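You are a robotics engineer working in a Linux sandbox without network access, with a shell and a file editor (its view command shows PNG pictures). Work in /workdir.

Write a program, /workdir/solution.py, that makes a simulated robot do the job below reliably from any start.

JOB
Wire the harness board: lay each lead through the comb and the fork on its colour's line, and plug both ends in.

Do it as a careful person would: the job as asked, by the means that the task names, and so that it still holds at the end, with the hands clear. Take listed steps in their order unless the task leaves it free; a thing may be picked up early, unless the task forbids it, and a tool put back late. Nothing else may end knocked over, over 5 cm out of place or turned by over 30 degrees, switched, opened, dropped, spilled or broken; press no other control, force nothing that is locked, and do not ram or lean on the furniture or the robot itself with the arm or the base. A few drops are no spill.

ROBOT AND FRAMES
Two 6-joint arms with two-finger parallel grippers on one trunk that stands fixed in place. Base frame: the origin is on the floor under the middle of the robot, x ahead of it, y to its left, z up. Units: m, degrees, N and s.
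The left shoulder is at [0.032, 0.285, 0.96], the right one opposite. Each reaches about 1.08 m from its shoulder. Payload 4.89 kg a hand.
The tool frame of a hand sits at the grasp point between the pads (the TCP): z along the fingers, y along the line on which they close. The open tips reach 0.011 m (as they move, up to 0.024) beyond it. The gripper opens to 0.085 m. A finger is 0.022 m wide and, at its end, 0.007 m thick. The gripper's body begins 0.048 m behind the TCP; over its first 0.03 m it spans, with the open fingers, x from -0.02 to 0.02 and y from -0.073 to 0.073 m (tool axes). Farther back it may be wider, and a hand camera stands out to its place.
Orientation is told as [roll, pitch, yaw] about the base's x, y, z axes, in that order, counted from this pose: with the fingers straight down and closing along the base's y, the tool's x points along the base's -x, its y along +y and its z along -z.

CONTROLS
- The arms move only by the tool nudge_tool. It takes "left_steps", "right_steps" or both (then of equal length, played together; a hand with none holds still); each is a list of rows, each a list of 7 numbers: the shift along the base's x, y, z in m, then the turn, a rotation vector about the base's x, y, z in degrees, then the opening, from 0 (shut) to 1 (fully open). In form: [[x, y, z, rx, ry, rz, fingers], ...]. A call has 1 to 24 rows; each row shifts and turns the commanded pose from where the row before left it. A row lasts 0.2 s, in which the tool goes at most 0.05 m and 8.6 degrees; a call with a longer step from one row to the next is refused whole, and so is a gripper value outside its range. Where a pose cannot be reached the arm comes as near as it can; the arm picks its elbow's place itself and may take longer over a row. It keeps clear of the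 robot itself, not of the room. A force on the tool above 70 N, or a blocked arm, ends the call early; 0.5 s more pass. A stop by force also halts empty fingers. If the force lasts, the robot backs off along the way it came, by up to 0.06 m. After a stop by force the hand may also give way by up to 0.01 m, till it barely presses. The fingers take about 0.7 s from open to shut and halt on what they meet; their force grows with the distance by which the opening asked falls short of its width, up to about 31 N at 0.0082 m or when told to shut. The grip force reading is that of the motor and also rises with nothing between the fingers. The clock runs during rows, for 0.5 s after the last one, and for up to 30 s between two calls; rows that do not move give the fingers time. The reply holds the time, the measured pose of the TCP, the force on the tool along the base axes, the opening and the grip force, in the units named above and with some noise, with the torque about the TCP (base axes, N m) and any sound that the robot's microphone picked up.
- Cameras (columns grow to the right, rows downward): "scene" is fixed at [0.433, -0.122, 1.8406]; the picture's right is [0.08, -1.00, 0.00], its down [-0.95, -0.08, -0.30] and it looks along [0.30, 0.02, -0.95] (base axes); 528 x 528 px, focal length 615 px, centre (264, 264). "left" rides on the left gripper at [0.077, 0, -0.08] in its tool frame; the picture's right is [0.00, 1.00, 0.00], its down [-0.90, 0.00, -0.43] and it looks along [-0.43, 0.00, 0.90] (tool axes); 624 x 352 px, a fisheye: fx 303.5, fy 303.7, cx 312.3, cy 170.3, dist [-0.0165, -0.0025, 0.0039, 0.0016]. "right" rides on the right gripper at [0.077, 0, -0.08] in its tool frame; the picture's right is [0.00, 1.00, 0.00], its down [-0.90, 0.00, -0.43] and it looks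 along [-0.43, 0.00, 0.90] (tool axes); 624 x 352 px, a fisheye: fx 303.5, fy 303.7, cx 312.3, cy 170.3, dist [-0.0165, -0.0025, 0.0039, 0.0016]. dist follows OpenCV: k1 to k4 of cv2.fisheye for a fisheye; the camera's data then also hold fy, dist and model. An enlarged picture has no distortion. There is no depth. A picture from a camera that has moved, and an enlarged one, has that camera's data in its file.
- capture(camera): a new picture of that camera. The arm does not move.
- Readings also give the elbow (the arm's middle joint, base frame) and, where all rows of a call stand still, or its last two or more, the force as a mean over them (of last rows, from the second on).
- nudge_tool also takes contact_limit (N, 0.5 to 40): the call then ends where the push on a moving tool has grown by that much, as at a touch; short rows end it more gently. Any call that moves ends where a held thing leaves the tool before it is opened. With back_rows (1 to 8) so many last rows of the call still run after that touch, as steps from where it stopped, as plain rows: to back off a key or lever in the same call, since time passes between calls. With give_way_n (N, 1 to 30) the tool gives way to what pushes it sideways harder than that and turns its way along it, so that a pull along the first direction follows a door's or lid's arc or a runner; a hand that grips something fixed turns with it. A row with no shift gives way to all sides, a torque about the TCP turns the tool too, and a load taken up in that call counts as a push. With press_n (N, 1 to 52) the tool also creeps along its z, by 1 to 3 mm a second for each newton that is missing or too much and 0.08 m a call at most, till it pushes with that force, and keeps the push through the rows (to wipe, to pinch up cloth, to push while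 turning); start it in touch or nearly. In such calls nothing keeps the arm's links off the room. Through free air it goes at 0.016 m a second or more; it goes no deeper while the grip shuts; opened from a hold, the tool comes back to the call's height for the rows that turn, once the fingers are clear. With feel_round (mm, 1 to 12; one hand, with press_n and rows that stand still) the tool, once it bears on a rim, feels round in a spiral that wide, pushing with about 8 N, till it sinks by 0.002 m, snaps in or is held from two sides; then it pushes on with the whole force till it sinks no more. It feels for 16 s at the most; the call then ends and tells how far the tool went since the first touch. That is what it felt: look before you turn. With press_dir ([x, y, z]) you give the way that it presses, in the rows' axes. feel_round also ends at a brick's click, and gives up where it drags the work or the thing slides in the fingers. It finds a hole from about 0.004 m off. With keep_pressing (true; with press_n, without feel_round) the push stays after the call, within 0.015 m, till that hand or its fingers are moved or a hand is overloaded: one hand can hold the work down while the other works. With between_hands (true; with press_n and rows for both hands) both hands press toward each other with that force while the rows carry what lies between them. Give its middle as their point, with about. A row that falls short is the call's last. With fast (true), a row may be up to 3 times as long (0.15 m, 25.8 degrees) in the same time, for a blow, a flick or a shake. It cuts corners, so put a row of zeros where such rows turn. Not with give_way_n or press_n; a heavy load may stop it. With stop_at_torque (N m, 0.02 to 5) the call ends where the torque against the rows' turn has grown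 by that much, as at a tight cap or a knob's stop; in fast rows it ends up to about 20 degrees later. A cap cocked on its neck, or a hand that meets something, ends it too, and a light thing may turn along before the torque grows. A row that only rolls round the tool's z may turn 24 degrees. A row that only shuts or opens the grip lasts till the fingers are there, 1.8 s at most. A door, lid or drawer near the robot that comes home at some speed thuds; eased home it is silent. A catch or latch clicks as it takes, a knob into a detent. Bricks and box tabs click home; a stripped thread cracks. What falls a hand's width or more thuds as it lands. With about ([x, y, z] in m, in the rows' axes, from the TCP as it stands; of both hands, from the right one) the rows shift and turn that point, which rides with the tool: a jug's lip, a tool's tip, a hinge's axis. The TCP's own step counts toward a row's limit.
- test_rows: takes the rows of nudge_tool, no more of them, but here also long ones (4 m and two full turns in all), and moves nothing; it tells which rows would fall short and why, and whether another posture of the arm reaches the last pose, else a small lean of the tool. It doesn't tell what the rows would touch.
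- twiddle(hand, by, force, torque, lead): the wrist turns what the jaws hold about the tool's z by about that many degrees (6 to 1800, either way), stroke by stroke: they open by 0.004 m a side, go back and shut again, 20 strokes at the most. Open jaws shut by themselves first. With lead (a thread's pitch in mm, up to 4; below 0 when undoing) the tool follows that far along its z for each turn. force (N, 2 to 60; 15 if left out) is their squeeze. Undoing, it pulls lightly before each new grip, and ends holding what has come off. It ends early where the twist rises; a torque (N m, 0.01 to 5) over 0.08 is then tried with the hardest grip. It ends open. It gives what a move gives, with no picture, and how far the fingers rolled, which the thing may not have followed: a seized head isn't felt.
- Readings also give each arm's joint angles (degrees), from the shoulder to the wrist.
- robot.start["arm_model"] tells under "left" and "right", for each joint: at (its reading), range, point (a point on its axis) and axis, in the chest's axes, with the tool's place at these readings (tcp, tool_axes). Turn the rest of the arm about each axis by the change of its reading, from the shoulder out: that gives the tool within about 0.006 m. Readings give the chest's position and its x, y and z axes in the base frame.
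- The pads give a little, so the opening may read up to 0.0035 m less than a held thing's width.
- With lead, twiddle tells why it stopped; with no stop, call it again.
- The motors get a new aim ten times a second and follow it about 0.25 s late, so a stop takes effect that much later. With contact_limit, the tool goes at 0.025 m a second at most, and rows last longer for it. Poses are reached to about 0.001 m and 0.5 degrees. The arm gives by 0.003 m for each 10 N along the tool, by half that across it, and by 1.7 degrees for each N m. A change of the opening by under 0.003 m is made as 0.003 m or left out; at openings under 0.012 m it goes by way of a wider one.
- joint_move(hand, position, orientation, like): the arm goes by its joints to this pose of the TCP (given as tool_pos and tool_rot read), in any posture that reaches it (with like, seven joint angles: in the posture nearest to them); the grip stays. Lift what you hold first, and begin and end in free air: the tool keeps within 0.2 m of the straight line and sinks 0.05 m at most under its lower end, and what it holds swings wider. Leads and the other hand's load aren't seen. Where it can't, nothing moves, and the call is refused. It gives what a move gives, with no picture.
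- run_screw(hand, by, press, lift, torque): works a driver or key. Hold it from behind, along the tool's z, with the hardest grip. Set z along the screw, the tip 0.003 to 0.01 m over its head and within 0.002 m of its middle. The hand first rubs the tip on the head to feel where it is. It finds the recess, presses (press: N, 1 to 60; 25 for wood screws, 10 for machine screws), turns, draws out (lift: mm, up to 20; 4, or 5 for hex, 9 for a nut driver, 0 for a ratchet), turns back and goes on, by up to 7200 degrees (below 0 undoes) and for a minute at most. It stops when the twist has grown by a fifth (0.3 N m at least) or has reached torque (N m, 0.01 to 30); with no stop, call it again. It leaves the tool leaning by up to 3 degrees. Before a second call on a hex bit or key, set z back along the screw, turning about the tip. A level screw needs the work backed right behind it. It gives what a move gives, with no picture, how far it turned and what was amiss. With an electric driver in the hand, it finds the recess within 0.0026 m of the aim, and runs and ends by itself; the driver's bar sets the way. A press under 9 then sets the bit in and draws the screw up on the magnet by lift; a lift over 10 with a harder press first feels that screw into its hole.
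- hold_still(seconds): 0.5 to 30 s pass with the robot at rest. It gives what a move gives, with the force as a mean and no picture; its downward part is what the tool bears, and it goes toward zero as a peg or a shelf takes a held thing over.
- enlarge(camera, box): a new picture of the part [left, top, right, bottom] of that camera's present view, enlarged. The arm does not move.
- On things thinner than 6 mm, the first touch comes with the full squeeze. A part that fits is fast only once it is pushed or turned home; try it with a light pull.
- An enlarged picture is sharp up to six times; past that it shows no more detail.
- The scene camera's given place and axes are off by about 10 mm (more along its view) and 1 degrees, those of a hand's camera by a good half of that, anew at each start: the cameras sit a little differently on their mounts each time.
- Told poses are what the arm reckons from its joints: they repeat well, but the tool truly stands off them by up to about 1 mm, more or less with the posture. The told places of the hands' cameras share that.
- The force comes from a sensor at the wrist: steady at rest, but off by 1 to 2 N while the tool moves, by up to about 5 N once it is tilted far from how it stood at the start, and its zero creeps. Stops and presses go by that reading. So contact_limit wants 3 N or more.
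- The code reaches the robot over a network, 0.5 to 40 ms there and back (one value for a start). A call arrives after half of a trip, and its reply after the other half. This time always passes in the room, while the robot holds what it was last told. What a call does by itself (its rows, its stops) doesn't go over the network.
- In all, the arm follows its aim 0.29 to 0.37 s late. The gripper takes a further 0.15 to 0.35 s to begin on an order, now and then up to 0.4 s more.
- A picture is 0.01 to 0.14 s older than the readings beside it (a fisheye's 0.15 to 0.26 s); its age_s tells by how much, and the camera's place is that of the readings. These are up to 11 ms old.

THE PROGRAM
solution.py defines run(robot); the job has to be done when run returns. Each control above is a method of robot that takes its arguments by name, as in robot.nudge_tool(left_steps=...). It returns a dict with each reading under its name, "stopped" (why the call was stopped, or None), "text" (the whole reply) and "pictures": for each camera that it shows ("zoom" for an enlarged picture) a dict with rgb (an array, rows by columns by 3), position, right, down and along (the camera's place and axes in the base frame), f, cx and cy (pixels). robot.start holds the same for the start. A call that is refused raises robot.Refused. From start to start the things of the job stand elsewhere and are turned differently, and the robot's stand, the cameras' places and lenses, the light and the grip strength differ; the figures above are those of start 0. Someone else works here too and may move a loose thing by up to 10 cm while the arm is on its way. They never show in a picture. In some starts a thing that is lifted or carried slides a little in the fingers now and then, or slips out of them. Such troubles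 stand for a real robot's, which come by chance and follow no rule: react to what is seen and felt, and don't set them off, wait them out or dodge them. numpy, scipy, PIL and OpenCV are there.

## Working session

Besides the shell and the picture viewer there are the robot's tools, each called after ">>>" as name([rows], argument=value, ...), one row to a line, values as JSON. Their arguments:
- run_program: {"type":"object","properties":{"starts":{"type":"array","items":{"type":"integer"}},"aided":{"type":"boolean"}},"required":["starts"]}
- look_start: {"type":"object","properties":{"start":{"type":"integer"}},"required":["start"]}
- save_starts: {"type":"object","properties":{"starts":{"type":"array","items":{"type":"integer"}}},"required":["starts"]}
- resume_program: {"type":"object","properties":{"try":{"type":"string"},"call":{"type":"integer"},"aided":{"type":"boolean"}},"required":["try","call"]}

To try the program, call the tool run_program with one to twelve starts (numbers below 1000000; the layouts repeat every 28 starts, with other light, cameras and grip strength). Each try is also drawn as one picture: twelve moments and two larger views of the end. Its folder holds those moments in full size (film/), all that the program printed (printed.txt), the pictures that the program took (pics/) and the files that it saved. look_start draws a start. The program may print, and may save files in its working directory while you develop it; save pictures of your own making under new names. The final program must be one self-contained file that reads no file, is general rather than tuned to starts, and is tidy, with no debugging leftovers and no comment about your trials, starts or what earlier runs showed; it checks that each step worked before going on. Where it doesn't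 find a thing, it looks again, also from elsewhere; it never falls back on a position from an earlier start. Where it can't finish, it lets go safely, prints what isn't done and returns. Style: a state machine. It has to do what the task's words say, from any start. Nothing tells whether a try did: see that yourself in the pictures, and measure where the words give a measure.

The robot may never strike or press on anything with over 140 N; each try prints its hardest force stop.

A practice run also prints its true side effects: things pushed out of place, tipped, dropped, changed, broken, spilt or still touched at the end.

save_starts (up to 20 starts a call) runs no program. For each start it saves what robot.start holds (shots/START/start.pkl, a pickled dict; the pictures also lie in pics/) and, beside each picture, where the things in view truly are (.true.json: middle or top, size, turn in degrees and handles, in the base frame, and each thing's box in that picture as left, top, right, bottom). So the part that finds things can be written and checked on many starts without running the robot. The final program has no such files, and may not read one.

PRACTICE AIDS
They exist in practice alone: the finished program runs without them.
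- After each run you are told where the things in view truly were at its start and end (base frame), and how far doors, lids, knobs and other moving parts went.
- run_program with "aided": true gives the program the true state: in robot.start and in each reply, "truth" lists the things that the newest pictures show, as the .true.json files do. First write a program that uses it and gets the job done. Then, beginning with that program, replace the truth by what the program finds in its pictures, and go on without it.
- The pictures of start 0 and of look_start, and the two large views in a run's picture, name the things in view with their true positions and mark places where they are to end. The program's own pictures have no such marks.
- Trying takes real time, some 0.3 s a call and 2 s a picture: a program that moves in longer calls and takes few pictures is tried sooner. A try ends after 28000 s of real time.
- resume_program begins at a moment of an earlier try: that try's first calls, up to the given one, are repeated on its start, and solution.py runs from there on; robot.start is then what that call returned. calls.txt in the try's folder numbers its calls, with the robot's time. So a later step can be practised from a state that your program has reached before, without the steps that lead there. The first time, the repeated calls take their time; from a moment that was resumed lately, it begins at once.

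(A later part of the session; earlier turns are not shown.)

>>> run_program(starts=[31,59,87,61,0,1,2,4,6,7,8,10])

```text
start 31: the program ran to its end; ended at 1053 s after 760 calls; force stops 0; side effects: none; picture: runs/037_start31/film.png
truly, at the start (base frame, m): sensor lead middle [1.022, 0.003, 0.745]; lead plug middle [1.082, 0.236, 0.747], turned -10.0 degrees; lead plug middle [0.979, -0.231, 0.747], turned -176.0 degrees; sensor lead middle [1.013, -0.065, 0.743]; lead plug middle [1.008, 0.214, 0.747], turned -7.0 degrees; lead plug middle [1.016, -0.342, 0.747], turned 162.0 degrees; sensor lead middle [0.963, -0.082, 0.743]; lead plug middle [0.953, 0.2, 0.747], turned 2.0 degrees; lead plug middle [0.973, -0.364, 0.747], turned -178.0 degrees; sensor lead middle [0.719, -0.122, 0.743]; lead plug middle [0.724, 0.123, 0.747], turned -1.0 degrees; lead plug middle [0.713, -0.366, 0.747], turned 179.0 degrees
truly, at the end (base frame, m): sensor lead middle [0.92, 0.019, 0.76]; lead plug middle [0.888, 0.192, 0.772], turned -1.0 degrees; lead plug middle [0.865, -0.145, 0.762], turned -57.0 degrees; sensor lead middle [0.93, -0.053, 0.751]; lead plug middle [0.846, 0.182, 0.765], turned 2.0 degrees; lead plug middle [0.959, -0.325, 0.747], turned -175.0 degrees; sensor lead middle [0.814, -0.071, 0.757]; lead plug middle [0.808, 0.191, 0.771], turned 0.0 degrees; lead plug middle [0.805, -0.302, 0.771], turned 180.0 degrees; sensor lead middle [0.77, -0.031, 0.758]; lead plug middle [0.768, 0.192, 0.771], turned 0.0 degrees; lead plug middle [0.76, -0.227, 0.771], turned 180.0 degrees; wiring chart middle [1.141, -0.035, 0.873], turned -87.0 degrees; parts bin middle [1.2, -0.62, 0.79], turned -88.0 degrees
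red: the cord has not come out of the chart's foot
red: the cord has not come out of the chart's foot
red: the cord has not come out of the chart's foot
red: the cord has not come out of the chart's foot
red: the cord has not come out of the chart's foot
red: the cord has come out of a slot
red: the cord has come out of a slot
red: the cord has come out of a slot
red: the cord has come out of a slot
red: a plug lies where it cannot be taken
red: the fingers have missed a plug
red: a plug lies where it cannot be taken
blue: the fingers have missed a plug
blue: a plug lies where it cannot be taken

start 59: the program ran to its end; ended at 674 s after 498 calls; force stops 0; side effects: none; picture: runs/037_start59/film.png
truly, at the start (base frame, m): sensor lead middle [1.022, 0.003, 0.745]; lead plug middle [1.082, 0.236, 0.747], turned -10.0 degrees; lead plug middle [0.979, -0.231, 0.747], turned -176.0 degrees; sensor lead middle [1.013, -0.065, 0.743]; lead plug middle [1.008, 0.214, 0.747], turned -7.0 degrees; lead plug middle [1.016, -0.342, 0.747], turned 162.0 degrees; sensor lead middle [0.963, -0.082, 0.743]; lead plug middle [0.953, 0.2, 0.747], turned 2.0 degrees; lead plug middle [0.973, -0.364, 0.747], turned -178.0 degrees; sensor lead middle [0.719, -0.122, 0.743]; lead plug middle [0.724, 0.123, 0.747], turned -1.0 degrees; lead plug middle [0.713, -0.366, 0.747], turned 179.0 degrees
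truly, at the end (base frame, m): sensor lead middle [0.882, -0.03, 0.76]; lead plug middle [0.888, 0.192, 0.772], turned -1.0 degrees; lead plug middle [0.896, -0.227, 0.772], turned 180.0 degrees; sensor lead middle [0.842, -0.07, 0.758]; lead plug middle [0.848, 0.192, 0.772], turned 0.0 degrees; lead plug middle [0.851, -0.302, 0.772], turned 180.0 degrees; sensor lead middle [0.814, -0.07, 0.758]; lead plug middle [0.808, 0.192, 0.772], turned 0.0 degrees; lead plug middle [0.805, -0.302, 0.771], turned 180.0 degrees; sensor lead middle [0.77, -0.031, 0.758]; lead plug middle [0.768, 0.192, 0.772], turned 0.0 degrees; lead plug middle [0.76, -0.227, 0.772], turned -180.0 degrees
All four leads are wired.

start 87: the program ran to its end; ended at 1031 s after 817 calls; force stops 0; side effects: none; picture: runs/037_start87/film.png
truly, at the start (base frame, m): sensor lead middle [1.022, 0.003, 0.745]; lead plug middle [1.082, 0.236, 0.747], turned -10.0 degrees; lead plug middle [0.979, -0.231, 0.747], turned -176.0 degrees; sensor lead middle [1.013, -0.065, 0.743]; lead plug middle [1.008, 0.214, 0.747], turned -7.0 degrees; lead plug middle [1.016, -0.342, 0.747], turned 162.0 degrees; sensor lead middle [0.963, -0.082, 0.743]; lead plug middle [0.953, 0.2, 0.747], turned 2.0 degrees; lead plug middle [0.973, -0.364, 0.747], turned -178.0 degrees; sensor lead middle [0.719, -0.122, 0.743]; lead plug middle [0.724, 0.123, 0.747], turned -1.0 degrees; lead plug middle [0.713, -0.366, 0.747], turned 179.0 degrees
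truly, at the end (base frame, m): sensor lead middle [0.892, -0.034, 0.759]; lead plug middle [0.887, 0.192, 0.772], turned -2.0 degrees; lead plug middle [0.886, -0.224, 0.76], turned 139.0 degrees; sensor lead middle [0.838, -0.068, 0.759]; lead plug middle [0.848, 0.192, 0.772], turned 0.0 degrees; lead plug middle [0.851, -0.302, 0.772], turned -180.0 degrees; sensor lead middle [0.814, -0.071, 0.758]; lead plug middle [0.808, 0.192, 0.772], turned 0.0 degrees; lead plug middle [0.805, -0.302, 0.772], turned 179.0 degrees; sensor lead middle [0.77, -0.031, 0.758]; lead plug middle [0.768, 0.192, 0.772], turned 0.0 degrees; lead plug middle [0.76, -0.227, 0.772], turned 180.0 degrees
red: the cord has come out of a slot
red: the cord has come out of a slot
red: the cord has come out of a slot
red: the cord has come out of a slot
red: the cord has come out of a slot
red: the cord has come out of a slot
red: the cord has come out of a slot
red: the cord has come out of a slot
red: the cord has come out of a slot
red: the cord has come out of a slot
red: the cord has come out of a slot
red: the cord has come out of a slot
Not wired: red

start 61: the program ran to its end; ended at 723 s after 602 calls; force stops 0; side effects: none; picture: runs/037_start61/film.png
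truly, at the start (base frame, m): sensor lead middle [0.943, -0.073, 0.743]; lead plug middle [0.942, 0.171, 0.747], turned 0.0 degrees; lead plug middle [0.944, -0.318, 0.747], turned -180.0 degrees; sensor lead middle [1.002, -0.056, 0.745]; lead plug middle [0.98, 0.225, 0.747], turned 5.0 degrees; lead plug middle [1.028, -0.335, 0.748], turned 178.0 degrees; sensor lead middle [0.898, 0.051, 0.743]; lead plug middle [0.878, 0.333, 0.747], turned 4.0 degrees; lead plug middle [0.918, -0.23, 0.747], turned -176.0 degrees; sensor lead middle [0.652, 0.053, 0.743]; lead plug middle [0.653, 0.298, 0.747], turned 0.0 degrees; lead plug middle [0.651, -0.191, 0.747], turned 180.0 degrees
truly, at the end (base frame, m): sensor lead middle [0.833, -0.032, 0.759]; lead plug middle [0.838, 0.192, 0.772], turned -1.0 degrees; lead plug middle [0.846, -0.227, 0.772], turned 180.0 degrees; sensor lead middle [0.956, -0.002, 0.744]; lead plug middle [0.99, 0.255, 0.747], turned -23.0 degrees; lead plug middle [1.055, -0.244, 0.748], turned -159.0 degrees; sensor lead middle [0.771, -0.074, 0.758]; lead plug middle [0.758, 0.192, 0.772], turned 0.0 degrees; lead plug middle [0.755, -0.302, 0.772], turned 180.0 degrees; sensor lead middle [0.721, -0.031, 0.759]; lead plug middle [0.718, 0.192, 0.772], turned 0.0 degrees; lead plug middle [0.71, -0.227, 0.771], turned -180.0 degrees
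red: the plug has slid to the fingertips
blue: a plug lies where it cannot be taken
blue: a cord lies where it cannot be taken
blue: a plug lies where it cannot be taken
blue: a cord lies where it cannot be taken
blue: a plug lies where it cannot be taken
blue: a cord lies where it cannot be taken
blue: a plug lies where it cannot be taken
blue: a cord lies where it cannot be taken
blue: a plug lies where it cannot be taken
blue: a cord lies where it cannot be taken
blue: a plug lies where it cannot be taken
blue: a cord lies where it cannot be taken
Not wired: blue
The wiring chart is not back in its place.

start 0: the program ran to its end; ended at 411 s after 302 calls; force stops 0; side effects: none; picture: runs/037_start0/film.png
truly, at the start (base frame, m): sensor lead middle [0.958, -0.18, 0.744]; lead plug middle [0.927, 0.054, 0.748], turned 20.0 degrees; lead plug middle [0.937, -0.42, 0.747], turned 179.0 degrees; sensor lead middle [1.015, 0.033, 0.743]; lead plug middle [1.041, 0.313, 0.747], turned -5.0 degrees; lead plug middle [0.988, -0.248, 0.747], turned 175.0 degrees; sensor lead middle [0.947, -0.013, 0.743]; lead plug middle [0.99, 0.263, 0.747], turned -8.0 degrees; lead plug middle [0.899, -0.289, 0.747], turned 174.0 degrees; sensor lead middle [0.637, -0.141, 0.743]; lead plug middle [0.644, 0.103, 0.747], turned -2.0 degrees; lead plug middle [0.63, -0.385, 0.747], turned 178.0 degrees
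truly, at the end (base frame, m): sensor lead middle [0.83, -0.03, 0.758]; lead plug middle [0.838, 0.192, 0.772], turned 0.0 degrees; lead plug middle [0.846, -0.227, 0.772], turned 180.0 degrees; sensor lead middle [0.776, -0.056, 0.761]; lead plug middle [0.798, 0.192, 0.772], turned 0.0 degrees; lead plug middle [0.801, -0.302, 0.771], turned -180.0 degrees; sensor lead middle [0.766, -0.074, 0.758]; lead plug middle [0.758, 0.192, 0.772], turned 0.0 degrees; lead plug middle [0.755, -0.302, 0.771], turned 180.0 degrees; sensor lead middle [0.721, -0.031, 0.758]; lead plug middle [0.718, 0.192, 0.772], turned 0.0 degrees; lead plug middle [0.71, -0.227, 0.771], turned -180.0 degrees
All four leads are wired.

start 1: the program ran to its end; ended at 736 s after 638 calls; force stops 0; side effects: none; picture: runs/037_start1/film.png
truly, at the start (base frame, m): sensor lead middle [0.941, -0.028, 0.744]; lead plug middle [0.95, 0.216, 0.747], turned 0.0 degrees; lead plug middle [0.944, -0.271, 0.747], turned -171.0 degrees; sensor lead middle [0.947, 0.042, 0.743]; lead plug middle [0.905, 0.321, 0.747], turned 8.0 degrees; lead plug middle [0.984, -0.237, 0.747], turned -175.0 degrees; sensor lead middle [0.917, -0.155, 0.743]; lead plug middle [0.918, 0.127, 0.747], turned 0.0 degrees; lead plug middle [0.915, -0.437, 0.747], turned 180.0 degrees; sensor lead middle [0.643, -0.072, 0.743]; lead plug middle [0.638, 0.172, 0.747], turned 1.0 degrees; lead plug middle [0.648, -0.317, 0.747], turned -179.0 degrees
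truly, at the end (base frame, m): sensor lead middle [0.83, -0.03, 0.758]; lead plug middle [0.838, 0.192, 0.772], turned -1.0 degrees; lead plug middle [0.846, -0.227, 0.771], turned 179.0 degrees; sensor lead middle [0.787, -0.079, 0.761]; lead plug middle [0.798, 0.192, 0.772], turned 0.0 degrees; lead plug middle [0.801, -0.302, 0.771], turned -179.0 degrees; sensor lead middle [0.809, -0.169, 0.758]; lead plug middle [0.75, 0.099, 0.761], turned -123.0 degrees; lead plug middle [0.962, -0.335, 0.753], turned 108.0 degrees; sensor lead middle [0.721, -0.031, 0.758]; lead plug middle [0.718, 0.192, 0.771], turned 0.0 degrees; lead plug middle [0.71, -0.227, 0.771], turned -180.0 degrees; parts bin middle [1.15, -0.62, 0.79], turned -88.0 degrees; wiring chart middle [1.143, 0.007, 0.873], turned -100.0 degrees
green: a plug has slipped out of the fingers
yellow: a plug has slipped out of the fingers
yellow: a plug lies where it cannot be taken
yellow: a plug lies where it cannot be taken
blue: the plug has slid too far in the fingers
blue: the plug has slid too far in the fingers
blue: the plug does not go home in the holder
yellow: a cord lies where it cannot be taken
yellow: a plug lies where it cannot be taken
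yellow: a cord lies where it cannot be taken
yellow: a plug lies where it cannot be taken
yellow: a plug does not stay where it is put
yellow: a plug has slipped out of the fingers
yellow: a plug lies where it cannot be taken

start 2: the program ran to its end; ended at 862 s after 746 calls; force stops 0; side effects: none; picture: runs/037_start2/film.png
truly, at the start (base frame, m): sensor lead middle [0.943, -0.05, 0.743]; lead plug middle [0.943, 0.194, 0.747], turned 0.0 degrees; lead plug middle [0.943, -0.295, 0.747], turned 180.0 degrees; sensor lead middle [1.0, 0.061, 0.743]; lead plug middle [1.02, 0.342, 0.747], turned -4.0 degrees; lead plug middle [0.98, -0.22, 0.747], turned 176.0 degrees; sensor lead middle [0.919, 0.011, 0.744]; lead plug middle [0.976, 0.284, 0.747], turned -3.0 degrees; lead plug middle [0.886, -0.263, 0.747], turned -179.0 degrees; sensor lead middle [0.671, -0.118, 0.743]; lead plug middle [0.669, 0.127, 0.747], turned 0.0 degrees; lead plug middle [0.672, -0.362, 0.747], turned -180.0 degrees
truly, at the end (base frame, m): sensor lead middle [0.827, -0.028, 0.759]; lead plug middle [0.838, 0.192, 0.772], turned 0.0 degrees; lead plug middle [0.846, -0.227, 0.772], turned 179.0 degrees; sensor lead middle [0.782, -0.071, 0.758]; lead plug middle [0.798, 0.192, 0.772], turned 1.0 degrees; lead plug middle [0.801, -0.302, 0.772], turned -180.0 degrees; sensor lead middle [0.623, -0.173, 0.731]; lead plug middle [0.773, 0.036, 0.761], turned -125.0 degrees; lead plug middle [0.633, -0.342, 0.752], turned -20.0 degrees; sensor lead middle [0.72, -0.031, 0.759]; lead plug middle [0.718, 0.192, 0.772], turned 0.0 degrees; lead plug middle [0.71, -0.227, 0.772], turned -179.0 degrees; wiring chart middle [1.147, -0.123, 0.873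], turned -100.0 degrees
yellow: the held thing left the tool
while putting a plug down: a plug has slipped out of the fingers
red: a plug has slipped out of the fingers
green: the plug does not sit properly in the fingers
yellow: the fingers have missed a plug
yellow: a plug lies where it cannot be taken
yellow: a plug lies where it cannot be taken
yellow: a plug lies where it cannot be taken
yellow: a plug does not stay where it is put
yellow: a plug lies where it cannot be taken
yellow: a plug lies where it cannot be taken
yellow: a plug lies where it cannot be taken
yellow: a plug lies where it cannot be taken
yellow: a plug lies where it cannot be taken
yellow: a plug does not stay where it is put

start 4: the program ran to its end; ended at 479 s after 366 calls; force stops 0; side effects: none; picture: runs/037_start4/film.png
truly, at the start (base frame, m): sensor lead middle [0.987, 0.038, 0.743]; lead plug middle [1.02, 0.28, 0.747], turned -8.0 degrees; lead plug middle [0.954, -0.204, 0.747], turned 172.0 degrees; sensor lead middle [0.953, -0.089, 0.743]; lead plug middle [0.988, 0.191, 0.747], turned -7.0 degrees; lead plug middle [0.917, -0.369, 0.747], turned 173.0 degrees; sensor lead middle [0.906, 0.095, 0.743]; lead plug middle [0.917, 0.377, 0.747], turned -2.0 degrees; lead plug middle [0.893, -0.187, 0.747], turned 178.0 degrees; sensor lead middle [0.642, 0.04, 0.743]; lead plug middle [0.653, 0.284, 0.747], turned -3.0 degrees; lead plug middle [0.631, -0.205, 0.747], turned 177.0 degrees
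truly, at the end (base frame, m): sensor lead middle [0.834, 0.018, 0.759]; lead plug middle [0.838, 0.242, 0.772], turned -1.0 degrees; lead plug middle [0.846, -0.177, 0.772], turned 179.0 degrees; sensor lead middle [0.785, -0.023, 0.759]; lead plug middle [0.798, 0.242, 0.772], turned 0.0 degrees; lead plug middle [0.801, -0.252, 0.772], turned 180.0 degrees; sensor lead middle [0.772, -0.023, 0.758]; lead plug middle [0.758, 0.242, 0.772], turned 0.0 degrees; lead plug middle [0.755, -0.252, 0.772], turned -180.0 degrees; sensor lead middle [0.717, 0.018, 0.759]; lead plug middle [0.718, 0.242, 0.772], turned 1.0 degrees; lead plug middle [0.71, -0.177, 0.772], turned -180.0 degrees
green: a plug has slipped out of the fingers
green: a plug has slipped out of the fingers
green: a plug has slipped out of the fingers
All four leads are wired.

start 6: the program ran to its end; ended at 470 s after 366 calls; force stops 0; side effects: none; picture: runs/037_start6/film.png
truly, at the start (base frame, m): sensor lead middle [0.993, 0.0, 0.743]; lead plug middle [0.993, 0.244, 0.747], turned 0.0 degrees; lead plug middle [0.993, -0.245, 0.747], turned 180.0 degrees; sensor lead middle [1.023, -0.051, 0.743]; lead plug middle [1.047, 0.229, 0.747], turned -6.0 degrees; lead plug middle [0.994, -0.331, 0.747], turned 167.0 degrees; sensor lead middle [0.948, -0.022, 0.743]; lead plug middle [0.941, 0.26, 0.747], turned 1.0 degrees; lead plug middle [0.954, -0.304, 0.747], turned -179.0 degrees; sensor lead middle [0.712, -0.021, 0.743]; lead plug middle [0.717, 0.224, 0.747], turned -1.0 degrees; lead plug middle [0.707, -0.265, 0.747], turned 179.0 degrees
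truly, at the end (base frame, m): sensor lead middle [0.88, 0.02, 0.758]; lead plug middle [0.888, 0.242, 0.772], turned 0.0 degrees; lead plug middle [0.896, -0.177, 0.772], turned 180.0 degrees; sensor lead middle [0.839, -0.018, 0.758]; lead plug middle [0.848, 0.242, 0.772], turned 0.0 degrees; lead plug middle [0.851, -0.252, 0.772], turned -179.0 degrees; sensor lead middle [0.812, -0.022, 0.76]; lead plug middle [0.808, 0.242, 0.772], turned 0.0 degrees; lead plug middle [0.805, -0.252, 0.772], turned 179.0 degrees; sensor lead middle [0.77, 0.019, 0.758]; lead plug middle [0.768, 0.242, 0.772], turned 0.0 degrees; lead plug middle [0.76, -0.177, 0.772], turned -180.0 degrees
yellow: a plug has slipped out of the fingers
All four leads are wired.

start 7: the program ran to its end; ended at 1072 s after 841 calls; force stops 0; side effects: hb green lead b is still touched; picture: runs/037_start7/film.png
truly, at the start (base frame, m): sensor lead middle [0.991, -0.05, 0.743]; lead plug middle [0.993, 0.194, 0.747], turned 0.0 degrees; lead plug middle [0.98, -0.295, 0.747], turned 174.0 degrees; sensor lead middle [1.006, -0.166, 0.743]; lead plug middle [1.018, 0.116, 0.747], turned -3.0 degrees; lead plug middle [0.993, -0.448, 0.747], turned 177.0 degrees; sensor lead middle [0.957, -0.032, 0.743]; lead plug middle [0.955, 0.25, 0.747], turned 0.0 degrees; lead plug middle [0.958, -0.314, 0.747], turned -180.0 degrees; sensor lead middle [0.697, -0.069, 0.743]; lead plug middle [0.708, 0.175, 0.747], turned -3.0 degrees; lead plug middle [0.686, -0.313, 0.747], turned 177.0 degrees
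truly, at the end (base frame, m): sensor lead middle [0.849, -0.062, 0.762]; lead plug middle [0.907, 0.139, 0.759], turned -27.0 degrees; lead plug middle [0.783, -0.075, 0.767], turned 56.0 degrees; sensor lead middle [0.84, -0.069, 0.759]; lead plug middle [0.848, 0.192, 0.772], turned 0.0 degrees; lead plug middle [0.851, -0.302, 0.772], turned 180.0 degrees; sensor lead middle [0.813, -0.07, 0.758]; lead plug middle [0.808, 0.192, 0.772], turned 0.0 degrees; lead plug middle [0.805, -0.302, 0.772], turned 179.0 degrees; sensor lead middle [0.765, -0.028, 0.778]; lead plug middle [0.768, 0.192, 0.772], turned 1.0 degrees; lead plug middle [0.759, -0.216, 0.804], turned -154.0 degrees; wiring chart middle [1.169, -0.146, 0.873], turned -86.0 degrees
green: a plug has slipped out of the fingers
red: a plug has slipped out of the fingers
red: a plug has slipped out of the fingers
red: a plug has been pulled out
red: a plug does not stay where it is put
green: the cord has come out of a slot
green: the cord has come out of a slot
green: the cord has come out of a slot
green: the cord has come out of a slot
green: the cord has come out of a slot
green: the plug does not sit properly in the fingers
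green: the cord has come out of a slot
green: the cord has come out of a slot
green: the plug does not sit properly in the fingers

start 8: the program ran to its end; ended at 372 s after 295 calls; force stops 0; side effects: none; picture: runs/037_start8/film.png
truly, at the start (base frame, m): sensor lead middle [0.943, -0.05, 0.743]; lead plug middle [0.943, 0.194, 0.747], turned 0.0 degrees; lead plug middle [0.943, -0.295, 0.747], turned 180.0 degrees; sensor lead middle [1.009, -0.017, 0.743]; lead plug middle [0.998, 0.264, 0.747], turned 2.0 degrees; lead plug middle [1.019, -0.299, 0.747], turned -178.0 degrees; sensor lead middle [0.887, -0.025, 0.743]; lead plug middle [0.886, 0.257, 0.747], turned 0.0 degrees; lead plug middle [0.887, -0.307, 0.747], turned -180.0 degrees; sensor lead middle [0.658, -0.067, 0.743]; lead plug middle [0.67, 0.177, 0.747], turned -3.0 degrees; lead plug middle [0.645, -0.311, 0.747], turned 177.0 degrees
truly, at the end (base frame, m): sensor lead middle [0.834, -0.032, 0.759]; lead plug middle [0.838, 0.192, 0.772], turned 0.0 degrees; lead plug middle [0.846, -0.227, 0.772], turned 180.0 degrees; sensor lead middle [0.785, -0.073, 0.759]; lead plug middle [0.798, 0.192, 0.772], turned 0.0 degrees; lead plug middle [0.801, -0.302, 0.772], turned 180.0 degrees; sensor lead middle [0.771, -0.073, 0.758]; lead plug middle [0.758, 0.192, 0.772], turned 0.0 degrees; lead plug middle [0.755, -0.302, 0.772], turned 180.0 degrees; sensor lead middle [0.721, -0.031, 0.758]; lead plug middle [0.718, 0.192, 0.772], turned 1.0 degrees; lead plug middle [0.71, -0.227, 0.772], turned -180.0 degrees
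All four leads are wired.

start 10: the program ran to its end; ended at 497 s after 399 calls; force stops 0; side effects: none; picture: runs/037_start10/film.png
truly, at the start (base frame, m): sensor lead middle [1.033, -0.034, 0.744]; lead plug middle [0.983, 0.204, 0.747], turned 1.0 degrees; lead plug middle [1.079, -0.272, 0.747], turned 179.0 degrees; sensor lead middle [1.037, -0.085, 0.743]; lead plug middle [1.023, 0.196, 0.747], turned 4.0 degrees; lead plug middle [1.047, -0.366, 0.747], turned -178.0 degrees; sensor lead middle [0.953, 0.113, 0.743]; lead plug middle [0.938, 0.394, 0.747], turned 3.0 degrees; lead plug middle [0.967, -0.169, 0.747], turned -177.0 degrees; sensor lead middle [0.701, -0.049, 0.743]; lead plug middle [0.705, 0.196, 0.747], turned -1.0 degrees; lead plug middle [0.696, -0.293, 0.747], turned 179.0 degrees
truly, at the end (base frame, m): sensor lead middle [0.879, 0.02, 0.759]; lead plug middle [0.888, 0.242, 0.772], turned 0.0 degrees; lead plug middle [0.896, -0.177, 0.772], turned 180.0 degrees; sensor lead middle [0.841, -0.021, 0.758]; lead plug middle [0.848, 0.242, 0.772], turned 0.0 degrees; lead plug middle [0.851, -0.252, 0.771], turned 180.0 degrees; sensor lead middle [0.814, -0.02, 0.758]; lead plug middle [0.808, 0.242, 0.772], turned 1.0 degrees; lead plug middle [0.805, -0.252, 0.771], turned 179.0 degrees; sensor lead middle [0.77, 0.019, 0.758]; lead plug middle [0.768, 0.242, 0.771], turned 1.0 degrees; lead plug middle [0.76, -0.177, 0.771], turned 180.0 degrees
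green: a plug has slipped out of the fingers
red: a plug has slipped out of the fingers
All four leads are wired.
```

```bash
cd /workdir && cat > dev/c.sh <<'EOF'
# compact: c.sh RUN
grep -E "^== |^!!|bench" runs/$1/out.txt | grep -vE "^==.* (lay_|plug_j|plug_h|carry|grasp)" | sed 's/^== //; s/ t[0-9]* / /' | awk '{ if ($1=="bench") {sub(/ *bench /,""); gsub(/[, ]+/," "); gsub(/\047/,""); print} else printf "%s| ", $0 }' | cut -c1-${2:-400}
EOF
bash dev/c.sh 037_start87 | tail -n +4 | head -24; grep -B1 -A14 "lay_slack red" runs/037_start87/out.txt | cut -c1-150 | head -40
```

```text
n110 look yellow| n151 survey yellow| {red: ([[254 287 81] [151 -181 -87]] 0.0) blue: ([[180 264 84] [188 -292 -108]] 1.0)} chart [228. 11. 0.5] [red]
n161 look red| n163 unsnag red| n170 survey red| {red: ([[137 292 99] [150 -190 -84]] 0.0)} chart [179. 15. 13.8] [red]
{red: ([[137 282 102] [150 -192 -87]] 0.0) blue: ([[128 256 87] [189 -291 -99]] 1.0)} chart [178. 11. 13.5] [red]
n193 look red| n197 unsnag red| n197 slide_chart red| n202 survey red| {red: ([[132 169 90] [165 -286 -60]] 0.0) blue: ([[114 208 81] [197 -338 -99]] 1.0)} chart [ 197. -102. 25.5] [red]
n212 look red| n214 unsnag red| n214 draw_out red| n265 survey red| {red: ([[124 428 93] [116 -46 -90]] 0.0) blue: ([[107 238 81] [197 -316 -81]] 1.3)} chart [ 175.5 -103. 19.2] []
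n275 slide_chart | n280 survey | {red: ([[124 428 93] [115 -46 -90]] 0.0) blue: ([[107 238 81] [197 -316 -81]] 1.3)} chart [222. -43.5 4.9] []
n290 slide_chart | n294 survey | {red: ([[124 428 93] [115 -46 -90]] 0.0) blue: ([[107 238 81] [197 -316 -81]] 1.3)} chart [218. 12. 2.2] []
n304 look red| n307 relocate red| n314 look red| !! red: the cord has come out of a slot| !! red: the cord has come out of a slot| !! red: the cord has come out of a slot| n423 recover red| n427 survey red| {red: ([[72 -167 -111]] 0.0) blue: ([[107 238 81] [197 -316 -81]] 0.6)} chart [218. 13. 1.6] []
n437 look red| !! red: the cord has come out of a slot| !! red: the cord has come out of a slot| !! red: the cord has come out of a slot| n524 recover red| n528 survey red| {red: ([[77 -167 -114]] 0.0) blue: ([[107 238 81] [197 -316 -81]] 0.6)} chart [218. 13. 1.6] []
n538 look red| !! red: the cord has come out of a slot| !! red: the cord has come out of a slot| !! red: the cord has come out of a slot| n617 recover red| n621 survey red| {red: ([[76 -167 -111]] 0.0) blue: ([[107 238 81] [197 -316 -81]] 0.6)} chart [218. 13. 1.6] []
n631 look red| !! red: the cord has come out of a slot| !! red: the cord has come out of a slot| !! red: the cord has come out of a slot| n712 recover red| n716 survey red| {red: ([[78 -167 -111]] 0.0) blue: ([[107 238 81] [197 -316 -81]] 0.6)} chart [218. 13. 1.6] []
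n726 look blue| n729 relocate blue| n736 look blue| n739 relocate blue| n746 look blue| n748 survey blue| {red: ([[78 -167 -111]] 0.0) blue: ([[124 321 87] [134 -243 -87]] 2.6)} chart [218. 13. 1.6] []
n758 look blue| n802 survey blue| {red: ([[59 -174 -132]] 0.0)} chart [218. 13. 1.6] []
n812 inspect | !! Not wired: red| 
     cord_offset n345 ch0 y-45 -4.2
== n345 t470 lay_slack red
       mv n347 r [  68.8 -147.6   38.9] err [0.4 0.1 0.2] F [ 0.6 -0.4 -0.7] gap 18.0
       mv n348 l [ 89.8 147.6 149.3] err [ 0.3 -0.3  0.3] F [1.2 1.7 1.8] gap 26.9
       mv n350 l [ -1.5 148.1 149.5] err [-1.   0.2  0.5] F [1.6 1.9 1.6] gap 26.9
     cord_offset n349 ch0 y75 -11.1
     cord_offset n351 ch0 y75 -3.1
     cord_offset n349 ch0 y75 -5.2
     cord_offset n351 ch0 y75 -4.7
     cord_offset n349 ch0 y-45 -2.2
     cord_offset n351 ch0 y-45 -2.3
     cord_offset n349 ch0 y-45 -2.4
     cord_offset n351 ch0 y-45 -2.5
       mv n352 l [ 45.  147.8 147.6] err [ 0.5 -0.1 -1.4] F [1.5 2.4 1.7] gap 26.9
     cord_offset n349 ch0 y75 -11.1
     cord_offset n353 ch0 y75 -7.7
--
     cord_offset n377 ch0 y-45 5.3
== n377 t504 lay_slack red
       mv n379 r [  68.7 -147.4   39.3] err [0.3 0.9 0.7] F [ 0.2 -0.3 -0.3] gap 18.0
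       mv n380 l [ 90.  148.5 149.4] err [0.5 0.6 0.4] F [1.  1.8 1.9] gap 26.9
       mv n382 l [ -1.6 147.4 148.2] err [-1.1 -0.5 -0.8] F [1.  1.9 1.8] gap 26.9
     cord_offset n381 ch0 y75 11.0
     cord_offset n383 ch0 y75 13.2
     cord_offset n381 ch0 y75 12.2
     cord_offset n383 ch0 y75 12.6
     cord_offset n381 ch0 y-45 2.0
     cord_offset n383 ch0 y-45 0.4
     cord_offset n381 ch0 y-45 0.8
     cord_offset n383 ch0 y-45 -0.6
       mv n384 l [ 44.4 148.3 149.6] err [-0.1  0.4  0.6] F [1.2 2.5 2.3] gap 26.9
     cord_offset n381 ch0 y75 11.0
     cord_offset n385 ch0 y75 12.2
--
     cord_offset n411 ch0 y-45 3.6
== n411 t541 lay_slack red
       mv n413 r [  68.2 -148.5   39.8] err [-0.4 -0.3  0.7] F [-0.  -0.6 -0.1] gap 18.0
       mv n414 l [ 89.1 147.6 148.8] err [-0.4 -0.3 -0.2] F [1.3 1.9 1.6] gap 26.9
       mv n416 l [ -0.8 147.7 149.2] err [-0.3 -0.2  0.2] F [1.  2.1 1.2] gap 26.9
     cord_offset n415 ch0 y75 11.1
```

```bash
cd /workdir && wc -l src/*.py && ls runs | tail -30 && cat dev/mk.sh && cat dev/hook.py
```

```text
  214 src/a_geometry.py
  494 src/b_vision.py
  207 src/c_rig.py
  146 src/d_bench.py
  202 src/e_handling.py
  672 src/f_machine.py
 1935 total
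032_start3
032_start38
032_start41
032_start49
032_start5
032_start56
032_start57
032_start58
032_start60
033_start5
034_start5
035_start5
036_start24
036_start3
036_start31
036_start33
036_start5
036_start52
037_start0
037_start1
037_start10
037_start2
037_start31
037_start4
037_start59
037_start6
037_start61
037_start7
037_start8
037_start87
#!/bin/bash
cd /workdir; cat src/*.py dev/hook.py > solution.py; for x in "$@"; do if [ -f "$x" ]; then cat "$x" >> solution.py; else echo "$x" >> solution.py; fi; done; python3 -m py_compile solution.py && python3 -m pyflakes solution.py 2>/dev/null | head


import pickle as _pk, time as _time, traceback as _tb, glob as _glob, os as _os
np.set_printoptions(precision=1,suppress=True,linewidth=200)
def six(P): return P.six()*[1e3,1e3,1e3,1,1,1]
_out=open('out.txt','w'); _print=print
def note(*a): _print(*a,file=_out,flush=True)
def print(*a): _print(*a); note('!!',*a)
class Rec:
    def __init__(s, robot, n=0):
        s._r=robot; s.start=robot.start; s.Refused=robot.Refused; s.n=n; s.clock=0; _os.makedirs('log',exist_ok=True)
    def __getattr__(s, name):
        f=getattr(s._r,name)
        def g(**kw):
            r=f(**kw); s.n+=1; s.clock=r.get('clock',s.clock)
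            if name=='nudge_tool' and (r['stopped'] or r.get('heard')): note('     n%d'%s.n,(r['stopped'] or '')[:90],'|',r.get('heard'))
            return r
        return g
STATES=['find_board','calibrate','survey','look','relocate','grasp','carry','plug_junction','lay_comb','lay_fork','lay_slack','plug_holder','inspect','recover','unplug','unsnag','tug','draw_out','slide_chart']
def vdump(v): return (v.picture,v.camera.six(),v.fingers)
def vload(t): return View(t[0],Pose.of(t[1]),t[2])
_enl=Rig.zoom
def _enlarge(s,name,point,width):
    v=_enl(s,name,point,width); v.n=s.robot.n
    _pk.dump((name,vdump(v),{h:s.tool(h).six() for h in HANDS}),open('log/v%03d.pkl'%v.n,'wb')); return v
Rig.zoom=_enlarge
_Bench=Bench.__init__
def _bench(s,views,seated):
    _Bench(s,views,seated); s.src=([_os.path.abspath('log/v%03d.pkl'%v.n) for v in views],{l.name:sorted(e) for l,e in seated.items()})
    note('   bench',{l.name:([np.r_[p.p[:2]*1e3,bearing(p.R[:,1])].round().astype(int).tolist() for p in s.plugs[l]],round(float(s.burden(l)),1)) for l in LINES if s.plugs[l]},'chart',s.chart and six(s.chart)[[0,1,5]],[l.name for l in LINES if s.snag(l)])
Bench.__init__=_bench
def _enc(x):
    if isinstance(x,Pose): return ('P',x.six())
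    if isinstance(x,Line): return ('L',x.name)
    if isinstance(x,Bench): return ('B',x.src)
    if isinstance(x,View): return ('V',vdump(x))
    if isinstance(x,collections.Counter): return ('C',[(_enc(k),v) for k,v in x.items()])
    if isinstance(x,dict): return ('D',[(_enc(k),_enc(v)) for k,v in x.items()])
    if isinstance(x,set): return ('S',[_enc(k) for k in x])
    if isinstance(x,list): return ('A',[_enc(k) for k in x])
    if isinstance(x,tuple): return ('T',[_enc(k) for k in x])
    return ('R',x)
def _dec(t):
    k,x=t; L={l.name:l for l in LINES}
    if k=='P': return Pose.of(x)
    if k=='L': return L[x]
    if k=='V': return vload(x)
    if k=='B':
        b=Bench.__new__(Bench); _Bench(b,[vload(_pk.load(open(f,'rb'))[1]) for f in x[0]],{L[n]:set(e) for n,e in x[1].items()}); b.src=x; return b
    if k=='C': return collections.Counter({_dec(a):b for a,b in x})
    if k=='D': return {_dec(a):_dec(b) for a,b in x}
    if k=='S': return {_dec(a) for a in x}
    if k=='A': return [_dec(a) for a in x]
    if k=='T': return tuple(_dec(a) for a in x)
    return x
RIGKEYS=('board','scene_error','mount_error','aim','opening','lens_on_tool')
def _wrap_state(name):
    f=getattr(Wiring,name)
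    def g(s,*a):
        n=s.rig.robot.n; note('== n%d t%.0f %s %s'%(n,s.rig.robot.clock,name,s.line.name if s.line else ''))
        _pk.dump((name,_enc({k:v for k,v in s.__dict__.items() if k!='rig'}),_enc({k:getattr(s.rig,k) for k in RIGKEYS}),s.start_file),open('log/s%03d.pkl'%n,'wb'))
        if sum(s.setbacks.values())>=ABORT or s.rig.robot.clock>TMAX or STOP(name,s): note('ABORT'); raise Abort()
        return f(s,*a)
    setattr(Wiring,name,g)
def _spy(owner,name,fmt):
    f=owner[name] if isinstance(owner,dict) else getattr(owner,name)
    def g(*a,**k):
        r=f(*a,**k); note('    ',name,fmt(r,*a)); return r
    if isinstance(owner,dict): owner[name]=g
    else: setattr(owner,name,g)
_spy(globals(),'best_plug_fit',lambda r,v,c,st,sg,tool=None:'n%d %s share %.2f'%(v.n,six(r[0]) if tool is None else six(Pose((0,0,0),GRIP_AXES).inv()@tool.inv()@r[0]),r[1]))
_spy(globals(),'cord_offset',lambda r,v,c,g,h:'n%d ch%d y%.0f %s'%(v.n,c,g[1]*1e3,None if r is None else round(r*1e3,1)))
_spy(globals(),'solve_mounts',lambda r,b,s:'%d shots %s worst %.1f'%(len(s),six(r[0]),r[2]))
_mv=Rig.move
def _move(s,paths,gaps=None,**k):
    r=_mv(s,paths,gaps,**k)
    if r and 'fell short' in r: note('      TEXT',s.reading['text'][:400])
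    if VERBOSE: note('       mv n%d'%s.robot.n,*['%s %s err %s F %s gap %.1f'%(h[0],s.tool(h).p*1e3,(s.tool(h).p-paths[h][-1].p)*1e3,s.force(h),s.gap(h)*1e3) for h in paths])
    return r
Rig.move=_move
class Abort(BaseException): pass
ABORT=3; TMAX=700; STOP=lambda name,w: False
VERBOSE=True; RESUME=None; MAIN=None
def run(robot):
    for name in STATES:
        if hasattr(Wiring,name): _wrap_state(name)
    try:
        if RESUME:
            name,st,rg,sf=_pk.load(open('/workdir/runs/%s/log/s%03d.pkl'%RESUME[:2],'rb')); name=RESUME[2] if len(RESUME)>2 else name
            robot=Rec(robot,RESUME[1]); first=_pk.load(open(sf,'rb')); robot.start={**first,**{k:v for k,v in robot.start.items() if k!='pictures'}}
            w=Wiring(robot); w.__dict__.update(_dec(st)); w.rig.__dict__.update(_dec(rg)); w.start_file=sf
            w.find_board,real=(lambda: (w.__dict__.pop('find_board'),getattr(w,name))[1]),None
        else:
            robot=Rec(robot); w=Wiring(robot); w.start_file=_os.path.abspath('log/start.pkl'); _pk.dump(robot.start,open(w.start_file,'wb'))
        MAIN(w) if MAIN else w.run()
        note('end n%d t%.0f cpu %.0f'%(robot.n,robot.clock,_time.process_time()))
    except Abort: pass
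    except Exception:
        note(_tb.format_exc()); raise

def snap(rig,tag,cams=('left','right')):
    for c in cams:
        pic=rig.robot.capture(camera=c)['pictures'][c]
        cv2.imwrite('snap_%03d_%s_%s.png'%(rig.robot.n,tag,c),pic['rgb'][...,::-1])
```

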